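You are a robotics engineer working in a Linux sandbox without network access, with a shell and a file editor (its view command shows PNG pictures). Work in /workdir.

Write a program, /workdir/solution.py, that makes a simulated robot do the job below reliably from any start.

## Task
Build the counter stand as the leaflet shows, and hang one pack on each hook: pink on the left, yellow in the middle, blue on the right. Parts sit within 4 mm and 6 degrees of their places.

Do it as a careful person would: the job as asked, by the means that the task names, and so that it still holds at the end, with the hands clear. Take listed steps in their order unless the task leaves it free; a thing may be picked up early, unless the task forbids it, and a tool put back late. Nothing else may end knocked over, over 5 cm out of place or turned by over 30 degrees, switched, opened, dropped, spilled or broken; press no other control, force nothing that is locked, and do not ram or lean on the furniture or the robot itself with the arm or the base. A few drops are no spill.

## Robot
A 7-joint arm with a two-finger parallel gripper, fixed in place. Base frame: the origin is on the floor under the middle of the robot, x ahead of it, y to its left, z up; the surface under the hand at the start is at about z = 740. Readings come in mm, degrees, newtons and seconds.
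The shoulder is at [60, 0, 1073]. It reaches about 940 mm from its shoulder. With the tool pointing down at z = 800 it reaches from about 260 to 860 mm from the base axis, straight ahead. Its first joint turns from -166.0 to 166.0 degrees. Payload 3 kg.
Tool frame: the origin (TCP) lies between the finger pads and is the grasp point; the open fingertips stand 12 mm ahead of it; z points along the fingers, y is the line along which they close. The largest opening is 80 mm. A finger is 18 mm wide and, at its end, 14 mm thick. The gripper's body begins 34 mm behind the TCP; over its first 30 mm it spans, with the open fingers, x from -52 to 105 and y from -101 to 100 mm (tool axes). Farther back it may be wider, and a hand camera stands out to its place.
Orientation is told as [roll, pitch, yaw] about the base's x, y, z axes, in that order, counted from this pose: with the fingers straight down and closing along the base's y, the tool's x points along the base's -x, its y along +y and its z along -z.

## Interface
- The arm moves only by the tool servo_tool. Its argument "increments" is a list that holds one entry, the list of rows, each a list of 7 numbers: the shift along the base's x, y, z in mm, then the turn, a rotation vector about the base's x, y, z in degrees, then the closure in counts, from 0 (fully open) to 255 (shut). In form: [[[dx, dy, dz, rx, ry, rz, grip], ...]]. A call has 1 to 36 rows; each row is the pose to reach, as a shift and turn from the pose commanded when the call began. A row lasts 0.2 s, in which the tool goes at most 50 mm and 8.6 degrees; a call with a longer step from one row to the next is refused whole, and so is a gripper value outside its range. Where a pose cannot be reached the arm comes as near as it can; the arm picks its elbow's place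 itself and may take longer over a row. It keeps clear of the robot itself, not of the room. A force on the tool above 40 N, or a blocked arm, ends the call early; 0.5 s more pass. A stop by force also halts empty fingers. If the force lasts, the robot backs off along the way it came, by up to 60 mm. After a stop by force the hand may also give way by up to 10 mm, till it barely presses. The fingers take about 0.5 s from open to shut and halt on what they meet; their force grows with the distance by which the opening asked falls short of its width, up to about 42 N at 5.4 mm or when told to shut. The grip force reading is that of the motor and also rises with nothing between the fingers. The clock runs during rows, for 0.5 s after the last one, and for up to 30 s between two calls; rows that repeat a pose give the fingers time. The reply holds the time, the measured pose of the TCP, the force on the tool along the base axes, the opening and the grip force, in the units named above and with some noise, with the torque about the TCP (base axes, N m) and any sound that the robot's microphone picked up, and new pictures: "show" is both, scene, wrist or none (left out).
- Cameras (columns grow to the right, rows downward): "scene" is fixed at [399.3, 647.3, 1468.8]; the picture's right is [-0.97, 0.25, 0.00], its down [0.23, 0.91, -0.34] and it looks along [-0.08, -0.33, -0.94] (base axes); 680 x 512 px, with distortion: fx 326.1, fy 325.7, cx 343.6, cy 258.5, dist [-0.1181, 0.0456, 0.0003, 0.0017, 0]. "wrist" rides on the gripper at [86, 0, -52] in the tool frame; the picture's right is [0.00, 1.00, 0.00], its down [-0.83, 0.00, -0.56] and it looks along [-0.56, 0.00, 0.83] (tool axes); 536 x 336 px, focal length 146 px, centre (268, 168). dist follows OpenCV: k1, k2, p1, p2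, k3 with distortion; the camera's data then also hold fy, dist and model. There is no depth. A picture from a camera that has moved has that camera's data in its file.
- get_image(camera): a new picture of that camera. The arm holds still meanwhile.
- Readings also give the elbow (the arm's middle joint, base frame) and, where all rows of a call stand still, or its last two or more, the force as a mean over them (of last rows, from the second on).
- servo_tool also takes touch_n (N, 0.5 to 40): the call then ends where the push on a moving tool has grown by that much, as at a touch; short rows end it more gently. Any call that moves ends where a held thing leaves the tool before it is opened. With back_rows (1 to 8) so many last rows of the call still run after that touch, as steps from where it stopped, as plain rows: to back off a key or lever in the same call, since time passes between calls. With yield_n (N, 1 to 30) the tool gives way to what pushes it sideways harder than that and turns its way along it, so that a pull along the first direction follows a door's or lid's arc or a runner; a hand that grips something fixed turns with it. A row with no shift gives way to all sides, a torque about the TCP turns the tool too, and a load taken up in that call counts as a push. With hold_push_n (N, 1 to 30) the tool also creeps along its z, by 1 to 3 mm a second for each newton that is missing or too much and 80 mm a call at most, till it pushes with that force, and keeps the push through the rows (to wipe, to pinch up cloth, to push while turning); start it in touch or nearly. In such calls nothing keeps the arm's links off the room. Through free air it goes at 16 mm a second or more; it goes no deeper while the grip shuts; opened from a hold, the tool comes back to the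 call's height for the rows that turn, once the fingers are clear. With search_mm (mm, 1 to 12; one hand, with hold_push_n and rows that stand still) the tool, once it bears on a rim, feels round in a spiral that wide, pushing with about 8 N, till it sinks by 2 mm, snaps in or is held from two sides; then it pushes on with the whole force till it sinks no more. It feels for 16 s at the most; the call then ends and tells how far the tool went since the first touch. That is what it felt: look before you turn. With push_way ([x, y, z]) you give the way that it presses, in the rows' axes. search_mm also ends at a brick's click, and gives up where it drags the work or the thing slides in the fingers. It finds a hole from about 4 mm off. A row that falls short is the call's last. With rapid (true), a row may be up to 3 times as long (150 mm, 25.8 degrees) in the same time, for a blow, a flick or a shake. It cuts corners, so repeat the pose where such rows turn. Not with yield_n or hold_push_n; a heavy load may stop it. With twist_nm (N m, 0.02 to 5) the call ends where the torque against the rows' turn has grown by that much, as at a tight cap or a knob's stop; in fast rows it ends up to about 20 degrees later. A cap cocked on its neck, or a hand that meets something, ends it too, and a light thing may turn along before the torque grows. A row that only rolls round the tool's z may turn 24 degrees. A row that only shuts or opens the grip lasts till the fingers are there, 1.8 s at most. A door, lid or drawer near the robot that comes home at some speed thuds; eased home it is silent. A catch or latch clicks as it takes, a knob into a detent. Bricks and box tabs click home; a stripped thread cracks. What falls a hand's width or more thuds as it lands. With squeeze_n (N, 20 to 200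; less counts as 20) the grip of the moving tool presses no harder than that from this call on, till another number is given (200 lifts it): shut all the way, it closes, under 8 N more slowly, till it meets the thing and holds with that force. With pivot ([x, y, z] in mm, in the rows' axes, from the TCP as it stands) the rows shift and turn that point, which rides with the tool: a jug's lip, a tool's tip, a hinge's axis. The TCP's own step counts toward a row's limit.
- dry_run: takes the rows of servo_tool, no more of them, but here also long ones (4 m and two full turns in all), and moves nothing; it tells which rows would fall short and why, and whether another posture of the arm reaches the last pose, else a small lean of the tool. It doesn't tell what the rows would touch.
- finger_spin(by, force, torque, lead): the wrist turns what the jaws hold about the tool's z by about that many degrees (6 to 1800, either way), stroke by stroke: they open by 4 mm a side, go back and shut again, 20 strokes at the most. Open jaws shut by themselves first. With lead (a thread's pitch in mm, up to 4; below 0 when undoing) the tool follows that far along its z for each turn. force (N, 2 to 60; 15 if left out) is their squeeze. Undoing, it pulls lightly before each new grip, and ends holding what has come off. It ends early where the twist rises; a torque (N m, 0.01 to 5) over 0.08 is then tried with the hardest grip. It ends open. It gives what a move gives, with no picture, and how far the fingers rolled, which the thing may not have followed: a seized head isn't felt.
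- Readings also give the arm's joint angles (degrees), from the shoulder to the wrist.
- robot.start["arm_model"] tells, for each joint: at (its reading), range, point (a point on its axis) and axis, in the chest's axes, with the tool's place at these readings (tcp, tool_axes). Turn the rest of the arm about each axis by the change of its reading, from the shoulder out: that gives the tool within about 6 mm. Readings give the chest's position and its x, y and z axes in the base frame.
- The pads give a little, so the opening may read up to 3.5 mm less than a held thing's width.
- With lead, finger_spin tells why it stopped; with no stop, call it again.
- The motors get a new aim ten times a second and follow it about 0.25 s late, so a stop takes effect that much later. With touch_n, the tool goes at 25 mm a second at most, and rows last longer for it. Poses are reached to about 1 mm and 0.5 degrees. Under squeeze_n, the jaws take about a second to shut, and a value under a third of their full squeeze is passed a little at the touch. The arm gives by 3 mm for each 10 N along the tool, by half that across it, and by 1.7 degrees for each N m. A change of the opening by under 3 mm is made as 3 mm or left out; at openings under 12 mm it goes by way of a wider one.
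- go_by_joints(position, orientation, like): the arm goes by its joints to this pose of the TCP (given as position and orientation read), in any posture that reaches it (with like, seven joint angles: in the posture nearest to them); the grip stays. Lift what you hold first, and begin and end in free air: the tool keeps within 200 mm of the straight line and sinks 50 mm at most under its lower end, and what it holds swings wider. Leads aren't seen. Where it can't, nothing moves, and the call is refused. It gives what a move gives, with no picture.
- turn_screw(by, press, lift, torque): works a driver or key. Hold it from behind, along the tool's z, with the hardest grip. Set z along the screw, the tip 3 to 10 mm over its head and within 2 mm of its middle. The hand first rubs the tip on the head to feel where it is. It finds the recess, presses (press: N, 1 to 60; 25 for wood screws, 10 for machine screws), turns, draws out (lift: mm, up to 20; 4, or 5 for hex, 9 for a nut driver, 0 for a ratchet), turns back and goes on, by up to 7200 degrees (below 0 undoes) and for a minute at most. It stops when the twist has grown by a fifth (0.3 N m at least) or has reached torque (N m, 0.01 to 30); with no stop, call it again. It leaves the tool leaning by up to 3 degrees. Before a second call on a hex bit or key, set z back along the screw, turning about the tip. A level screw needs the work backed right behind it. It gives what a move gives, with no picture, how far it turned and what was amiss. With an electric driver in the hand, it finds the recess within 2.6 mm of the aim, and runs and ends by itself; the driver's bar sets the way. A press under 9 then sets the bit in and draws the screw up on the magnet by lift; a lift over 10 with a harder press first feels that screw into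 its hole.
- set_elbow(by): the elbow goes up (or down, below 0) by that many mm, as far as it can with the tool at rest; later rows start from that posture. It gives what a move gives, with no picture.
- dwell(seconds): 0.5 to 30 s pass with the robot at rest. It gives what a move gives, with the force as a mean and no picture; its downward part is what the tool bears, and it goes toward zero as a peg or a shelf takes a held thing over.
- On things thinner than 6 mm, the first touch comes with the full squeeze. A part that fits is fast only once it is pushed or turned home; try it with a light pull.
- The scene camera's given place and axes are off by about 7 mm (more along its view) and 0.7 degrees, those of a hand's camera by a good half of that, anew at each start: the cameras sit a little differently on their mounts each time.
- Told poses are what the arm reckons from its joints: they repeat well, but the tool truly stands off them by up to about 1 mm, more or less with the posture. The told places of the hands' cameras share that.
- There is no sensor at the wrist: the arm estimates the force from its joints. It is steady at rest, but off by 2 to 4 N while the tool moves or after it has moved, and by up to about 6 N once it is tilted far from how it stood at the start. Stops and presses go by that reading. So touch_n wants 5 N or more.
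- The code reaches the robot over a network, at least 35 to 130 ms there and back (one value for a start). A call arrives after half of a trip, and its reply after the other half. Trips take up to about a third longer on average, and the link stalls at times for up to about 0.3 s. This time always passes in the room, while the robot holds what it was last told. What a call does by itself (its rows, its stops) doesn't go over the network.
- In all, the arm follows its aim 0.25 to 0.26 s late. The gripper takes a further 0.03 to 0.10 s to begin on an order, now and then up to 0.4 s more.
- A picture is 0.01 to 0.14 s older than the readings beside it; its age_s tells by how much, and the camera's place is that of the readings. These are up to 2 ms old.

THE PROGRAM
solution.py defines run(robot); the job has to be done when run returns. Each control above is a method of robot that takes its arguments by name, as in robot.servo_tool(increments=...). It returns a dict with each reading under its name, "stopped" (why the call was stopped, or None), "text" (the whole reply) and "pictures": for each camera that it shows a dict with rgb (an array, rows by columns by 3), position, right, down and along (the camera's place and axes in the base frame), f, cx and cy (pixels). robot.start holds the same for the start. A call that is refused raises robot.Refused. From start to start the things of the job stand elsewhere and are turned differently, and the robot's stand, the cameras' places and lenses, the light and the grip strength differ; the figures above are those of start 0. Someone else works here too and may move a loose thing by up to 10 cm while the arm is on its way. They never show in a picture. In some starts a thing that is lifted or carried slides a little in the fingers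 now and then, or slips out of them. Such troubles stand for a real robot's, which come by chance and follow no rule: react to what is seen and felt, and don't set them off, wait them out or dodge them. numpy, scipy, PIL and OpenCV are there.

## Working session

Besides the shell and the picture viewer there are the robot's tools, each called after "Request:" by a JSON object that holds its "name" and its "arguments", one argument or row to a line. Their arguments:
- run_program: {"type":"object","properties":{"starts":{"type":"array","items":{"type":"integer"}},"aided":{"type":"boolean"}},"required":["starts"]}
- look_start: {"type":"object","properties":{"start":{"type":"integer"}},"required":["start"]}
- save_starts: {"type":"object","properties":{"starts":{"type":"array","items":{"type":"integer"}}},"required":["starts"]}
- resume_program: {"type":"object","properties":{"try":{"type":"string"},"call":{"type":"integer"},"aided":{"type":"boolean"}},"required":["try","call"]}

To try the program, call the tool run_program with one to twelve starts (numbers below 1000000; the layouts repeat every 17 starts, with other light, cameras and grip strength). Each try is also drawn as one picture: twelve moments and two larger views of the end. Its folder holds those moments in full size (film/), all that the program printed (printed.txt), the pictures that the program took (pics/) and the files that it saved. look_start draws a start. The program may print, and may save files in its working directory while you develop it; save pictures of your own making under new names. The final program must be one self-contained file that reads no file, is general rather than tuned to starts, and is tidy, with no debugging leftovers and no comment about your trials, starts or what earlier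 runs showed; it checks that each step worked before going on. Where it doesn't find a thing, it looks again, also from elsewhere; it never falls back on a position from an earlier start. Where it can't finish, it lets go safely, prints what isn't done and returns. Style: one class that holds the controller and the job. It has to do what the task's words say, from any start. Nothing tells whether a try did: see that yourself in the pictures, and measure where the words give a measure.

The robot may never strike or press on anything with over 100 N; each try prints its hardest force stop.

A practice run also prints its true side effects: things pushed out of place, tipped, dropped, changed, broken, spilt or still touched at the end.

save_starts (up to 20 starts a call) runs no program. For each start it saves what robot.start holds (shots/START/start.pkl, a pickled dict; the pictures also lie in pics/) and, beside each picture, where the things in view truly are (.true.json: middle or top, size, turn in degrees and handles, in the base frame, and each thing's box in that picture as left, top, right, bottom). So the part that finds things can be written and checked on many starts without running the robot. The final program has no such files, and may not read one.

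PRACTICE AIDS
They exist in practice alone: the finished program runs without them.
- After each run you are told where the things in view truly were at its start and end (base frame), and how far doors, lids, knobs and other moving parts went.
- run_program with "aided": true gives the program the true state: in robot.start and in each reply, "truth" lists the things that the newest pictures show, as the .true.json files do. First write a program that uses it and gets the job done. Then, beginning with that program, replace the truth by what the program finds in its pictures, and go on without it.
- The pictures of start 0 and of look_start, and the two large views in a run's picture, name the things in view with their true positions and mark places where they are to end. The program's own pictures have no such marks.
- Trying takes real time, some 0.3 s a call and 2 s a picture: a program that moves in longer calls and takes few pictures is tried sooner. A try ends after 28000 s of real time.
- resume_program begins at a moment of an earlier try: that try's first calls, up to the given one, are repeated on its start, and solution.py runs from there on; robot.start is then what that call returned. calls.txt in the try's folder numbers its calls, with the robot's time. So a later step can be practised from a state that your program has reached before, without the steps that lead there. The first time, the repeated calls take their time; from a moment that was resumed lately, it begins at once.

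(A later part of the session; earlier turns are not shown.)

```bash
cd /workdir/runs; for s in 1 5 6 7 8 13 14; do echo "== $s: gauges $(grep -c gauge 014_start$s/log.txt) slid $(grep -c SLID 014_start$s/log.txt)"; grep -m4 SLID 014_start$s/log.txt | sed 's/  */ /g' | cut -c1-120; done; echo; grep -n -m1 -A26 'PUT strip' 014_start6/log.txt | sed 's/  */ /g; s/q3.*q6 [0-9]*//' | cut -c1-150
```

```text
== 1: gauges 20 slid 3
 gauge blue 0.88 slide [-4.1 -0.1 2.2] [ 0.3 2.9 -0.1] | truth-est [-2.4 0. 0.2] tilt 1 SLID
 gauge header 0.74 slide [12. -0. -8.5] [-0. -8.7 0.1] SLID
 gauge header 0.82 slide [16.3 0. 3.1] [-0. -8.6 0.1] SLID
== 5: gauges 39 slid 9
 gauge pink 0.94 slide [ 4.1 -0.1 -7.4] [-0. -1.8 0. ] | truth-est [ 0.3 -4. -9.6] tilt 0 SLID
 gauge pink 0.91 slide [ 15.6 -0. -12.4] [-0. -9.1 -0. ] | truth-est [ -2.4 -11. 0.3] tilt 90 SLID
 gauge yellow 0.83 slide [ 5.7 -0. -11.4] [ 0.2 -1.7 -0. ] | truth-est [ 0.4 -3.8 -9.2] tilt 0 SLID
 gauge yellow 0.72 slide [ 1.1 -0.1 -3.5] [-0. 1.6 0. ] | truth-est [ 1. -0.9 -10.1] tilt 9 SLID
== 6: gauges 53 slid 16
 gauge strip 0.91 slide [-0.2 -0.2 -7.8] [-0.1 1.6 0. ] SLID
 gauge blue 0.73 slide [-17.7 0.1 1.9] [-0.1 -1.7 0.1] | truth-est [ -0.3 -18.7 1.9] tilt 0 SLID
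 gauge blue 0.80 slide [-4.1 0. 15.8] [-0. -9.3 -0.1] | truth-est [ 0.2 -30.3 18.4] tilt 2 SLID
 gauge blue 0.89 slide [-19.2 -0.2 10.1] [ 0.1 -9.9 -0.1] SLID
== 7: gauges 26 slid 4
 gauge blue 0.89 slide [ 6. 0. -10.] [ -0.1 -11.9 -0.1] | truth-est [ 0.4 -4.7 -13.2] tilt 1 SLID
 gauge blue 0.93 slide [ 4. -0.1 1.2] [-0.1 -1. -0. ] | truth-est [ 0.6 -3.5 -10.7] tilt 11 SLID
 gauge blue 0.89 slide [-12.9 0.1 15.8] [-0.1 -1.5 0. ] | truth-est [ -8.5 -16.3 0.1] tilt 91 SLID
 gauge pink 0.94 slide [ 2.1 -0.1 3.4] [ 0.1 -1.4 -0.1] | truth-est [-0. -0.9 -2.4] tilt 1 SLID
== 8: gauges 32 slid 11
 gauge strip 0.58 slide [-10. -0. 11.6] [0.1 9.2 0. ] SLID
 gauge strip 0.62 slide [-17.6 0.1 7.3] [-0. 8.6 -0.2] SLID
 gauge strip 0.61 slide [-1.2 -0. -3.7] [-0. -0.6 -0.1] SLID
 gauge strip 0.68 slide [-4.5 -0.1 -7.6] [ 0. -0.2 -0.1] SLID
== 13: gauges 42 slid 20
 gauge strip 0.61 slide [ 3.3 0.1 -16.1] [ 0.1 -8.7 0.1] SLID
 gauge strip 0.79 slide [ -3.4 0.1 -15.8] [ 0.3 -8.9 0. ] SLID
 gauge strip 0.84 slide [-12. -0.1 0.6] [ 0.1 -9.3 0. ] SLID
 gauge strip 0.92 slide [-15. 0. -8.1] [-0. -9. 0.] SLID
== 14: gauges 24 slid 6
 gauge header 0.68 slide [-16.1 -0. -15.9] [-0.1 -8.9 -0.1] SLID
 gauge yellow 0.51 slide [-14.7 -0.1 16.1] [ -0.2 -10.4 -0. ] | truth-est [ 0.3 -22.8 20. ] tilt 0 SLID
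 gauge yellow 0.65 slide [ 16.3 0.2 -11.9] [ 0.1 -1.3 0.1] | truth-est [-0.3 -6.5 9.6] tilt 10 SLID
 gauge yellow 0.78 slide [ 0.4 0. -7. ] [-0. -8.4 0. ] | truth-est [ 0.8 -15.7 7.2] tilt 12 SLID

149:PUT strip [-99. 0. 16. 0. 0. 0.]
150- #104 228s move [-98.4 -30.2 94.6 -0.1 -0.1 90.3] F [0.4, 0.2, 0.9] op 1.9 
151- #105 photo
152- gauge strip 0.91 slide [-0.2 -0.2 -7.8] [-0.1 1.6 0. ] SLID
153- #106 230s feel [-99.4 -30.5 86.9 -0.5 -1.6 89.9] F [-0.2, 1.2, 2.0] op 1.9 
154- #107 232s feel [-99.1 -30.1 53.4 0.1 -1.6 90. ] F [-0.3, 2.3, 0.8] op 1.9  stopped in row 9: the force on the tool changed by as much as was aske
155- #108 234s move [-99.1 -30.5 86.7 0.2 -1.2 90. ] F [0.1, 0.0, -0.2] op 1.9 
156- #109 photo
157- gauge strip 0.89 slide [-0.1 -0. 0.5] [-0.1 0.4 -0. ] 
158- #110 236s feel [-99.8 -30.9 87.2 -0.3 -1.9 90. ] F [0.9, 1.9, 1.0] op 1.9 
159- #111 238s feel [-99.1 -30.5 53.5 -0.4 -1.7 90. ] F [0.1, 0.1, 0.5] op 1.9  stopped in row 9: the force on the tool changed by as much as was aske
160- #112 240s move [-99.6 -30.5 87.5 -0.1 -2.2 90. ] F [-0.8, 1.3, 0.6] op 1.9 
161- #113 photo
162- gauge strip 0.94 slide [-0.2 0. 0.3] [-0.1 0.3 -0. ] 
163- #114 242s feel [-97.8 -30.9 87.2 -0.6 -2.1 90. ] F [0.7, 1.5, 2.2] op 1.9 
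164- #115 244s feel [-98.1 -30.7 53.6 0.1 -1.9 90. ] F [1.0, 0.8, 2.4] op 1.9  stopped in row 9: the force on the tool changed by as much as was asked
165- #116 246s move [-97.3 -30.5 87.8 -0.4 -2.2 90. ] F [1.0, 0.5, -0.8] op 1.9 
166- #117 photo
167- gauge strip 0.91 slide [ 0.2 -0. 0.9] [-0.1 0.4 0.1] 
168- #118 248s feel [-100.6 -30.5 88.4 -0.5 -2.7 90. ] F [1.0, -0.3, 1.8] op 1.9 
169- #119 250s feel [-99.8 -30.2 53.3 -0.9 -2.3 90.1] F [1.3, 2.9, 1.3] op 1.9  stopped in row 10: the force on the tool changed by as much as was ask
170- #120 252s move [-100.3 -30.8 88.7 -0.4 -2.4 90.1] F [1.3, 0.0, 1.2] op 1.9 
171- #121 photo
172- gauge strip 0.90 slide [-0.1 -0. -1. ] [-0. 0.1 -0. ] 
173- #122 254s feel [-99.9 -28.8 87.5 -0.6 -2.9 90.1] F [-0.4, -0.4, 0.6] op 1.9 
174- #123 256s feel [-99.1 -29.8 57.5 -0.5 -3.2 90. ] F [1.2, -1.6, 1.7] op 1.9  stopped in row 9: the force on the tool changed by as much as was ask
175- #124 258s move [-99.9 -27.6 86.9 -0.2 -1.9 90. ] F [-0.3, 1.1, 0.6] op 1.9 
```

```bash
cd /workdir/runs; for s in 1 5 6 7 8 13 14; do awk -v s=$s '/^TAKE/{f=1} /gauge/{if(f && $2!="strip" && $2!="header"){print s, $0}; f=0}' 014_start$s/log.txt; done | sed 's/  */ /g; s/\[ /[/g' | python3 -c "
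import sys,re,numpy as np
for l in sys.stdin:
    v=[np.array(x.split(),float) for x in re.findall(r'\[([^\]]*)\]',l)]
    if 'SLID' in l or (len(v)>2 and np.linalg.norm(v[2])>4): print(l.strip()[:120])
"; grep -h -B2 'left the tool' 014*/log.txt | grep -v '^--' | sed 's/  */ /g; s/q3.*q6 [0-9]*//' | cut -c1-110
```

```text
1 gauge blue 0.88 slide [-4.1 -0.1 2.2] [0.3 2.9 -0.1] | truth-est [-2.4 0. 0.2] tilt 1 SLID
5 gauge pink 0.94 slide [4.1 -0.1 -7.4] [-0. -1.8 0. ] | truth-est [0.3 -4. -9.6] tilt 0 SLID
5 gauge pink 0.91 slide [15.6 -0. -12.4] [-0. -9.1 -0. ] | truth-est [-2.4 -11. 0.3] tilt 90 SLID
5 gauge yellow 0.83 slide [5.7 -0. -11.4] [0.2 -1.7 -0. ] | truth-est [0.4 -3.8 -9.2] tilt 0 SLID
5 gauge blue 0.78 slide [3.7 0.1 -14.7] [-0.2 -9.5 0.1] | truth-est [-0.1 -4.9 -13.9] tilt 0 SLID
5 gauge blue 0.79 slide [-4.1 0.1 3.3] [0.1 -0.9 -0. ] | truth-est [-1.6 -0.6 1.2] tilt 4 SLID
6 gauge blue 0.73 slide [-17.7 0.1 1.9] [-0.1 -1.7 0.1] | truth-est [-0.3 -18.7 1.9] tilt 0 SLID
6 gauge yellow 0.89 slide [0.7 -0.1 4.9] [0.1 -11.7 0.1] | truth-est [-3.3 9. 0.8] tilt 90 SLID
6 gauge blue 0.79 slide [-16.5 0.3 11. ] [-0.2 -10. 0.2] | truth-est [1. -22.6 15.7] tilt 0 SLID
6 gauge yellow 0.89 slide [5.9 0. -9.4] [-0.1 -8.1 0. ] | truth-est [-0.1 2.3 -6.9] tilt 0 SLID
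7 gauge blue 0.89 slide [6. 0. -10.] [-0.1 -11.9 -0.1] | truth-est [0.4 -4.7 -13.2] tilt 1 SLID
7 gauge pink 0.94 slide [2.1 -0.1 3.4] [0.1 -1.4 -0.1] | truth-est [-0. -0.9 -2.4] tilt 1 SLID
7 gauge pink 0.88 slide [-2.7 -0.1 1.9] [0. -1.8 0. ] | truth-est [-4.1 0.3 0.4] tilt 0
8 gauge hook 0.75 slide [4.3 0. -1.5] [0. -8.4 0. ] | truth-est [0.1 -2.6 0.7] tilt 0 SLID
8 gauge bar 0.48 slide [-1.1 0.2 7.3] [-0. 9.1 -0. ] | truth-est [0.2 0.3 -0.6] tilt 2 SLID
8 gauge bar 0.66 slide [1.8 0.1 8.9] [-0.1 -7.1 -0.4] | truth-est [0.1 -7.2 -7.4] tilt 22 SLID
8 gauge yellow 0.50 slide [8.2 0. -0.3] [-0. 10.7 -0. ] | truth-est [-8.6 -14.5 -19. ] tilt 31 SLID
14 gauge yellow 0.51 slide [-14.7 -0.1 16.1] [-0.2 -10.4 -0. ] | truth-est [0.3 -22.8 20. ] tilt 0 SLID
 #333 659s feel [ -10.8 -304.9 106.1 2. -19.3 -91.1] F [-0.2, 0.2, 0.2] op 15.0 
PUT hook [-12.4 -84.8 122.7 0. 0. 0. ]
 #334 664s move [-165.5 -84.3 177.9 0. -19.2 -90.2] F [0.4, 1.0, 0.3] op 0.0  heard: thud stopped in row 20: t
 #385 763s feel [ -11. -343.9 105.7 -1.8 -18.7 90.6] F [0.6, 1.1, -1.2] op 14.9 
PUT hook [-12.2 85.4 122.9 0. 0. 0. ]
 #386 770s move [-164.8 37.9 179.2 -0.2 -19.2 89.9] F [0.7, -0.7, -0.6] op 0.0  heard: thud stopped in row 25:
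 #620 1292s feel [ -90.7 -243. 47.7 -0. 24.6 -107.4] F [0.9, 1.6, 1.7] op 79.5 
 #621 1293s move [ -90.6 -243.2 47.8 -0.2 24.6 -107.6] F [0.9, -0.1, 3.9] op 60.7 
 #622 1296s feel [ -90.1 -242.9 99.1 -0.1 24.3 -107.5] F [0.7, 1.6, 2.2] op 0.0  stopped in row 8: the held th
SETDOWN strip [ 18.5 140.1 299. -16.1 -89.8 16.1]
 #138 276s move [-123.6 2. 428.9 -0. -0.2 70.5] F [1.9, -1.3, -0.1] op 34.8 
 #139 280s move [ 0.6 139.2 351.1 0.2 0.2 90.4] F [1.3, 0.1, 1.4] op 0.0  heard: thud stopped in row 18: the h
```

```bash
cd /workdir; ls; wc -l src/*; ls dev; ls runs | tail -30
```

```text
dev
pics
runs
shots
solution.py
src
start0
v
  212 src/a_geometry.py
   35 src/b2_robot.py
  145 src/b3_handling.py
  138 src/b_parts.py
  331 src/c_vision.py
  191 src/d_motion.py
  500 src/e_job.py
 1552 total
all.pkl
arm.py
b1.pkl
b2.pkl
b3.pkl
cs.py
ed.py
ex1.py
ex2.py
ex3.py
ex_base.py
fake.py
fitlib.py
h1.py
lib.py
log.py
loose.pkl
m_base.py
m_parts.py
mk.py
ms.py
o2
off.py
py
r1.py
r2.py
replay.py
src_v1
stray.py
t1.py
t2.py
t3.py
t4.py
t5.py
t6.py
tv.py
ub.pkl
009_start8
010_start10
010_start12
010_start13
010_start14
010_start15
010_start16
010_start9
012_start0
012_start4
012_start9
013_start1
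013_start10
013_start11
013_start12
013_start13
013_start14
013_start2
013_start3
013_start5
013_start6
013_start7
013_start8
014_start1
014_start13
014_start14
014_start5
014_start6
014_start7
014_start8
```

```bash
cd /workdir; cat src/a_geometry* src/b_parts* src/b2_robot*
```

```text
"""Builds the counter stand and hangs the packs on its hooks.

Lengths are in mm, angles in degrees, poses are 4 x 4 matrices.  All work is done in the stand's
frame: its origin lies on the table midway between the sockets, x points to the back, y to the
left and z up.  A part's own frame has these axes when the part is in its place.
"""
import itertools
from functools import partial
from types import SimpleNamespace as Record

import cv2
import numpy as np
from numpy.linalg import inv, norm
from scipy.spatial.transform import Rotation


def pose(x=0.0, y=0.0, z=0.0, rx=0.0, ry=0.0, rz=0.0):
    """A shift with turns about the fixed x, y and z axes, in that order."""
    result = np.eye(4)
    result[:3, :3] = Rotation.from_euler("xyz", [rx, ry, rz], degrees=True).as_matrix()
    result[:3, 3] = x, y, z
    return result


def shifts(points):
    """The poses that shift to these points without a turn."""
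    result = np.tile(np.eye(4), points.shape[:-1] + (1, 1))
    result[..., :3, 3] = points
    return result


def from_twist(twists):
    """The poses of one or many rows of a shift and a rotation vector."""
    twists = np.array(twists, float)
    result = shifts(twists[..., :3])
    result[..., :3, :3] = Rotation.from_rotvec(twists[..., 3:], degrees=True).as_matrix()
    return result


def from_lines(starts, ends, sideways):
    """Poses midway between points, with x along the line and y as near to sideways as can be."""
    x = (ends - starts) / norm(ends - starts, axis=-1, keepdims=True)
    z = np.cross(x, sideways)
    z /= norm(z, axis=-1, keepdims=True)
    result = shifts((starts + ends) / 2)
    result[..., :3, :3] = np.stack([x, np.cross(z, x), z], -1)
    return result


def difference(start, end):
    """The shift and rotation vector, in the outer frame, that lead from one pose to another."""
    turn = Rotation.from_matrix(end[..., :3, :3] @ start[..., :3, :3].swapaxes(-1, -2))
    return np.concatenate([end[..., :3, 3] - start[..., :3, 3], turn.as_rotvec(degrees=True)], -1)


def moved(start, step):
    """A pose after a shift and a turn about its own origin, both given in the outer frame."""
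    result = from_twist(step)
    result[..., :3, :3] = result[..., :3, :3] @ start[:3, :3]
    result[..., :3, 3] += start[:3, 3]
    return result


def around(goal, steps):
    """The poses that lie off a goal by these steps, taken along the outer frame's axes."""
    return moved(goal, difference(np.eye(4), np.array(steps)))


def heading(poses):
    """How far poses are turned about the vertical."""
    return np.degrees(np.arctan2(poses[..., 1, 0] - poses[..., 0, 1], poses[..., 0, 0] + poses[..., 1, 1]))


def interpolate(corners, shift, turn, pause=False):
    """Poses along straight legs, in steps no longer than given; a pause repeats each sharp corner."""
    poses, way = [corners[0]], np.zeros(3)
    for start, end in zip(corners, corners[1:]):
        leg = difference(start, end)
        count = int(np.ceil(max(norm(leg[:3]) / shift, norm(leg[3:]) / turn) - 0.01))
        if pause and count and norm(way) > 10 and way @ leg[:3] < 0.8 * norm(way) * norm(leg[:3]):
            poses.append(start)
        if count:
            poses.extend(moved(start, np.outer(np.arange(1, count + 1) / count, leg)))
            way = leg[:3] / count
    return np.array(poses)


def transform(poses, points):
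    """Points in the outer frame of one pose or of each of many."""
    return points @ poses[..., :3, :3].swapaxes(-1, -2) + poses[..., None, :3, 3]


def lattice(xs, ys, zs):
    return np.stack(np.meshgrid(xs, ys, zs, indexing="ij"), -1).reshape(-1, 3).astype(float)


def ramp(value, low, high):
    return np.clip((value - low) / (high - low), 0, 1)


def cramp(gap):
    """What it costs to work with so little room."""
    return np.maximum(10 - gap, 0) ** 2 / 8


def prism(profile, axis, low, high):
    """The corners of a convex profile drawn out along one axis."""
    count = len(profile)
    corners = np.empty((2 * count, 3))
    corners[:, [a for a in range(3) if a != axis]] = np.tile(profile, (2, 1))
    corners[:, axis] = np.repeat([low, high], count)
    return corners


def box(x0, x1, y0, y1, z0, z1):
    return prism([(x0, y0), (x1, y0), (x1, y1), (x0, y1)], 2, z0, z1)


def wall(outer, inner, low, top, lead, axis, start, end):
    """One side of a slot, with a lead-in at its upper inner edge."""
    profile = [(outer, low), (outer, top), (inner + np.sign(outer - inner) * lead, top),
               (inner, top - 1.6 * lead), (inner, low)]
    return prism(profile, axis, start, end)


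def faces(corners):
    """Eight outward planes that bound a prism."""
    count = len(corners) // 2
    triples = [(0, 1, 2), (count, count + 1, count + 2)]
    triples += [(i % count, (i + 1) % count, count + i % count) for i in range(6)]
    a, b, c = corners[np.array(triples).T]
    normals = np.cross(b - a, c - a)
    normals *= (np.sign((normals * (a - corners.mean(0))).sum(1)) / norm(normals, axis=1))[:, None]
    return np.c_[normals, -(normals * a).sum(1)]


def shape(*solids):
    """A body made of (colour, prism) pairs, with what vision and planning need to know of it."""
    corners = [solid for _, solid in solids]
    planes = np.array([faces(solid) for solid in corners])
    points, ways, shades = [], [], []
    for colour, solid in solids:
        count = len(solid) // 2
        for i in range(count):
            j = (i + 1) % count
            for a, b in solid[[[i, j], [count + i, count + j], [i, count + i]]]:
                length = norm(b - a)
                pieces = int(min(length / 2, 6 + length / 8))
                points += [a + (b - a) * (k + 0.5) / pieces for k in range(pieces)]
                ways += [(b - a) / length] * pieces
                shades += [colour] * pieces
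    points, ways = np.array(points), np.array(ways)
    across = np.cross(ways, [0.31, 0.57, 0.76])
    across /= norm(across, axis=1, keepdims=True)
    angles = (np.arange(24) * np.pi / 12 + 0.05)[:, None, None]
    ring = points + 0.15 * (np.cos(angles) * across + np.sin(angles) * np.cross(ways, across))
    buried = np.any([(ring @ p[:, :3].T + p[:, 3] < 0).all(-1) for p in planes], 0).sum(0)
    real = (buried != 12) & (buried < 23)
    low, high = (np.array([bound(solid, 0) for solid in corners]) for bound in (np.min, np.max))
    return Record(solids=solids, corners=np.vstack(corners), planes=planes, points=points[real], ways=ways[real],
                  shades=np.array(shades)[real], centres=(low + high) / 2, halves=(high - low) / 2,
                  middle=(low.min(0) + high.max(0)) / 2, size=high.max(0) - low.min(0),
                  colours=sorted({colour for colour, _ in solids} - {"clear"}))


def block(*bounds):
    """The shape of a plain obstacle."""
    return shape(("clear", box(*bounds)))


def point_gaps(offsets, halves):
    """How far points lie outside upright boxes, given from the boxes' centres."""
    return norm(np.maximum(np.abs(offsets) - halves, 0), axis=-1)


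def box_gaps(offsets, axes, halves, upright_halves):
    """How far turned boxes are from upright ones at the least, by their separating axes."""
    own = axes.swapaxes(1, 2)
    crossed = np.cross(own[:, :, None], np.eye(3)).reshape(-1, 9, 3)
    lengths = norm(crossed, axis=2, keepdims=True)
    crossed = np.where(lengths > 0.01, crossed / (lengths + 1e-9), own[:, :1])
    ways = np.concatenate([own, np.broadcast_to(np.eye(3), own.shape), crossed], 1)
    gaps = (np.abs(ways @ offsets[..., None]) - np.abs(ways @ axes) @ halves[..., None]
            - np.abs(ways) @ upright_halves[..., None])
    return gaps[..., 0].max(1)


def hidden(points, eye, body):
    """Whether a body stands between the eye and each point."""
    planes = body.shape.planes @ inv(body.pose)
    near = planes[..., :3] @ points.T + planes[..., 3:] + 0.05
    far = planes[..., :3] @ eye[:, None] + planes[..., 3:]
    with np.errstate(divide="ignore", invalid="ignore"):
        crossing = near / (near - far)
    enter = np.where(far < near, crossing, 0).max(1)
    leave = np.where(far >= near, crossing, 1).min(1)
    return (np.minimum(leave, 1) > np.maximum(enter, 0)).any(0)


def overlap(thing, other):
    """The share of a thing's edges that lie in or close by another thing."""
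    points = transform(inv(other.pose) @ thing.pose, thing.shape.points)
    outside = np.abs(points[:, None] - other.shape.centres) - other.shape.halves
    return np.mean(outside.max(2).min(1) < 6)


def middle_of(thing):
    return thing.pose @ shifts(thing.shape.middle)


QUARTER_TURNS = from_twist(np.pad(Rotation.create_group("O").as_rotvec(degrees=True), ((0, 0), (3, 0))))

SIDES = (1, -1)

# The stand's measures.
POST_Y = 140.0
SOCKET_FLOOR = 14.3
CRADLE_FLOORS = (91.5, 213.5)
CRADLE_X = -12.3
SLOT_FLOOR = 264.3
POST_LENGTH = 284.5
CHANNEL_X = -99.0
CHANNEL_FLOOR = 16.0
NOTCHES = {"pink": 85.0, "yellow": 0.0, "blue": -85.0}
NOTCH_FLOOR = 15.6
HOOK_DROOP = -2.0
ARM_TOP = -14.2
PACK_X = -34.0
HOLE = (72.0, 84.3)
HEADER_TAB = 8.0


def base_shape():
    solids = [("white", box(-109.8, 39.3, -164.5, 164.5, 2.3, 12.6))]
    for s in SIDES:
        solids.append(("dark", wall(CHANNEL_X + 5.8 * s, CHANNEL_X + 2 * s, 12.6, 24.2, 1, 1, -124.7, 124.7)))
        solids.append(("dark", box(CHANNEL_X - 2, CHANNEL_X + 2, 121.8 * s, 124.7 * s, 12.6, 24.2)))
        for y in (POST_Y, -POST_Y):
            solids.append(("white", wall(12.2 * s, 8.2 * s, 12.6, 47.2, 1.5, 1, y - 14.2, y + 14.2)))
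            solids.append(("white", wall(y + 14.2 * s, y + 10.2 * s, 12.6, 47.2, 1.5, 0, -8.2, 8.2)))
    return shape(*solids)


def upright_shape():
    solids = [("white", box(-8, 8, -10, 10, 0, SLOT_FLOOR))]
    solids += [("white", wall(8 * s, 2 * s, SLOT_FLOOR, POST_LENGTH, 2.9, 1, -10, 10)) for s in SIDES]
    for z in CRADLE_FLOORS:
        solids.append(("dark", box(-20.5, -8, -10, 10, z - 7, z)))
        solids.append(("dark", wall(-20.5, -16.5, z, z + 16.5, 1.6, 1, -10, 10)))
    return shape(*solids)


def bar_shape():
    profile = [(-4, 0), (4, 0), (4, 13.4), (2.6, NOTCH_FLOOR), (-2.6, NOTCH_FLOOR), (-4, 13.4)]
    solids = [prism(profile, 1, -150.7, 150.7)]
    for s in SIDES:
        solids.append(box(-7.9, 7.9, 150.7 * s, 157 * s, 0, 20.6))
        solids.append(wall(150.7 * s, 94.5 * s, 1, 20.6, 1.9, 0, -4, 4))
        land = [(9.5, 1), (75.5, 1), (75.5, 17.6), (73.6, 20.6), (11.4, 20.6), (9.5, 17.6)]
        solids.append(prism(np.array(land) * (s, 1), 0, -4, 4))
    return shape(*[("orange", solid) for solid in solids])


def hook_shape():
    tip = [(-54.1, ARM_TOP), (-54.1, ARM_TOP - 2.9), (-60.8, -12.4), (-60.8, -11.4)]
    solids = [box(-7.7, 7.4, -8.7, 8.7, 0, 18.8), box(-7.7, -4.1, -8.7, 8.7, -17.5, 0),
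              box(4.1, 7.4, -8.7, 8.7, -10.7, 0), box(-54.1, -7.7, -4.1, 4.1, ARM_TOP - 2.9, ARM_TOP),
              prism(tip, 1, -4.1, 4.1)]
    return shape(*[("dark", solid) for solid in solids])


def pack_shape(colour):
    spans = [(-32, 32, 0, HOLE[0]), (-32, -10, *HOLE), (10, 32, *HOLE), (-32, 32, HOLE[1], 91)]
    return shape(*[(colour, box(-1.1, 1.1, *span)) for span in spans], ("clear", box(-7, 7, -25, 25, 13, 55)))


def header_shape():
    tab = [(-128, HEADER_TAB), (-128, 4), (-124, 0), (124, 0), (128, 4), (128, HEADER_TAB)]
    return shape(("purple", box(-1.5, 1.5, -154, 154, HEADER_TAB, 68)), ("purple", prism(tab, 0, -1.5, 1.5)))


def card_marks(colour, half_length, rows, top):
    along = np.linspace(4 - half_length, half_length - 4, 11)
    around = np.vstack([lattice(0, (half_length + 7, -half_length - 7), np.linspace(*rows, 3)),
                        lattice(0, along[::3], (-7, top + 7))])
    return [(colour, lattice(0, along, rows), 1), (colour, around, -0.7)]


def pack_kind(colour):
    face = np.vstack([lattice(0, (-28, -16, 16, 28), (61, 74, 87)), lattice(0, (-29, 29), (20, 40))])
    around = np.vstack([lattice(0, (-39, 39), (40, 64, 86)), lattice(0, (-24, 0, 24), 98)])
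    return Record(shape=pack_shape(colour), key=(0, 0, 63), cell=4, rest=pose(z=8), two_faced=True,
                  marks=[(colour, face, 1), (colour, around, -0.7)])


BASE_RIM = np.vstack([lattice((-124, 53), np.linspace(-150, 150, 5), 6), lattice((-95, -55, -15), (-178, 178), 6)])

# For each kind of thing: its shape; a key point that shows its first colour and the grid on which
# that point is sought; how it stands in its holder; whether it is the same after half a turn; and
# marks, groups of points that do (weight above 0) or do not (below 0) show a colour.
KINDS = {
    "base": Record(
        shape=base_shape(), key=(-35, 0, 12), cell=12, rest=pose(), two_faced=False,
        marks=[("bright", lattice((-80, -50, -22, 30), np.linspace(-155, 155, 6), 12), 1.6),
               ("bright", lattice(CHANNEL_X, np.linspace(-115, 115, 9), 22), -0.6),
               ("bright", BASE_RIM, -0.7), ("white", BASE_RIM, -0.3), ("dark", BASE_RIM, -1.2)]),
    "leaflet": Record(
        shape=shape(("white", box(-1, 1, -215, 215, 0, 298))), key=(0, 0, 8), cell=8, rest=pose(ry=30),
        two_faced=False,
        marks=[("white", np.vstack([lattice(0, np.linspace(-205, 205, 9), 7), lattice(0, (-207, 207), (35, 70))]), 1),
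               ("white", np.vstack([lattice(0, np.linspace(-205, 205, 9), -9), lattice(0, (-226, 226), (10, 40))]), -1)]),
    "upright": Record(
        shape=upright_shape(), key=(-16, 0, 96), cell=4, rest=pose(z=8), two_faced=False,
        marks=[("dark", lattice(-17, (-5, 5), (90, 102, 212, 224)), 0.6),
               ("white", lattice(0, (-5, 5), (55, 70, 140, 160, 180, 255, 275)), 0.4),
               ("dark", lattice(-17, (-19, 19), (96, 218)), -0.3),
               ("dark", lattice(-12, 0, (68, 126, 190, 248)), -0.3)]),
    "bar": Record(
        shape=bar_shape(), key=(0, 0, 8), cell=4, rest=pose(z=4), two_faced=True,
        marks=[("orange", lattice(0, np.linspace(-152, 152, 17), 9), 1),
               ("orange", lattice((-3, 3), (-165, 165), (6, 14)), -0.3),
               ("orange", np.vstack([lattice((-16, 16), (-120, -40, 40, 120), 9),
                                     lattice(0, (-120, 120), (-10, 30))]), -0.3)]),
    "strip": Record(
        shape=shape(("yellow", box(-1.5, 1.5, -120, 120, 0, 35))), key=(0, 0, 29), cell=4, rest=pose(z=8),
        two_faced=True, marks=card_marks("yellow", 120, (5, 30), 35)),
    "header": Record(
        shape=header_shape(), key=(0, 0, 58), cell=5, rest=pose(z=8), two_faced=True,
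        marks=card_marks("purple", 154, (14, 62), 68)),
    "hook": Record(
        shape=hook_shape(), key=(0, 0, 9), cell=3, rest=pose(z=40, ry=HOOK_DROOP), two_faced=False,
        marks=[("dark", np.vstack([lattice((-4, 4), (-5, 5), (4, 15)), lattice(-6, (-5, 5), -10)]), 0.5),
               ("dark", lattice(np.linspace(-18, -55, 6), 0, -15.5), 0.5),
               ("dark", np.vstack([lattice((-30, -50), (-11, 11), -15.5), [(-70, 0, -14), (-35, 0, 2), (-35, 0, -30)],
                                   [(0, 18, 12), (0, -18, 12), (17, 0, 12), (0, 0, 29)]]), -0.6)]),
    **{colour: pack_kind(colour) for colour in NOTCHES},
}



# What holds a part that stands ready, in that part's frame.
HOLDERS = {"upright": block(-13, 13, -15, 15, -8, 29), "hook": block(-4, 4, -20, 20, -40, 0),
           **dict.fromkeys(NOTCHES, block(-6, 6, -38, 38, -8, 12))}


def new_thing(name, place, views=(), body=None):
    """A thing is sure while its pose is known, and astray once it has left where it stood ready."""
    kind = KINDS.get(name)
    return Record(name=name, kind=kind, shape=body or kind.shape, pose=place, views=list(views), score=0,
                  sure=True, astray=False)

# The tool with its fingers straight down and its camera towards -x.
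DOWN = np.diag([-1.0, 1.0, -1.0, 1.0])

# The shut hand in the tool's frame: its body, its fingers and what stands out above them.
FINGER = [box(-9, 9, 0, 15, -6, 12), box(-10, 10, 3, 21, -14, -6), box(-10.5, 10.5, 7, 26, -34, -14)]
HAND = np.array([box(-21, 21, -101, 101, -62, -34), *(solid * (1, s, 1) for s in SIDES for solid in FINGER),
                 box(-31, 31, -101, 101, -105, -55), box(-52, -28, -16, 16, -92, -45), box(72, 105, -15, 15, -80, -42),
                 box(28, 72, -15, 15, -100, -60), box(-25, 25, -100, 105, -145, -105)])
HAND_SIDES = np.array([0, 1, 1, 1, -1, -1, -1, 0, 0, 0, 0, 0])
HAND_HALVES = np.ptp(HAND, axis=1) / 2

# Balls that cover the arm: sideways, lengthways and radius on the forearm, from the wrist; and
# outwards, along the tool and radius on the wrist.
FOREARM = np.array([(55, 0, 55), (80, 0, 50), (90, -55, 40), (85, -95, 36), (70, -135, 38), (45, -180, 48),
                    (0, -220, 60), (0, -300, 60), (0, -380, 62)])
WRIST = np.array([(0, 0, 52), (44, 0, 50), (88, -35, 48), (88, 10, 48), (88, 55, 47), (88, 85, 45)])
TRUNK = block(-200, 110, -110, 110, -900, 100)
SCENE_CAMERA = block(-45, 45, -45, 45, -25, 300)

# The joints keep off a stretched elbow, a straight wrist and an elbow swung far out.
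EASY_LOW = (-180, -180, -100, 36, -180, 0, -360)
EASY_HIGH = (180, 180, 100, 180, 180, 180, 360)
EASE_PER_DEGREE = np.array([1, 1, 0.5, 0.7, 1, 0.8, 1])

# A gap that is wide enough, the height of the holders' plates, and that of all that may lie unseen.
ROOMY = 20.0
PLATES = 8.0
CLUTTER = 42.0


def hand_solids(openings):
    """The corners of the hand's boxes at one opening or at each of many."""
    return HAND + np.multiply.outer(openings, HAND_SIDES)[..., None, None] * (0, 0.5, 0)
```

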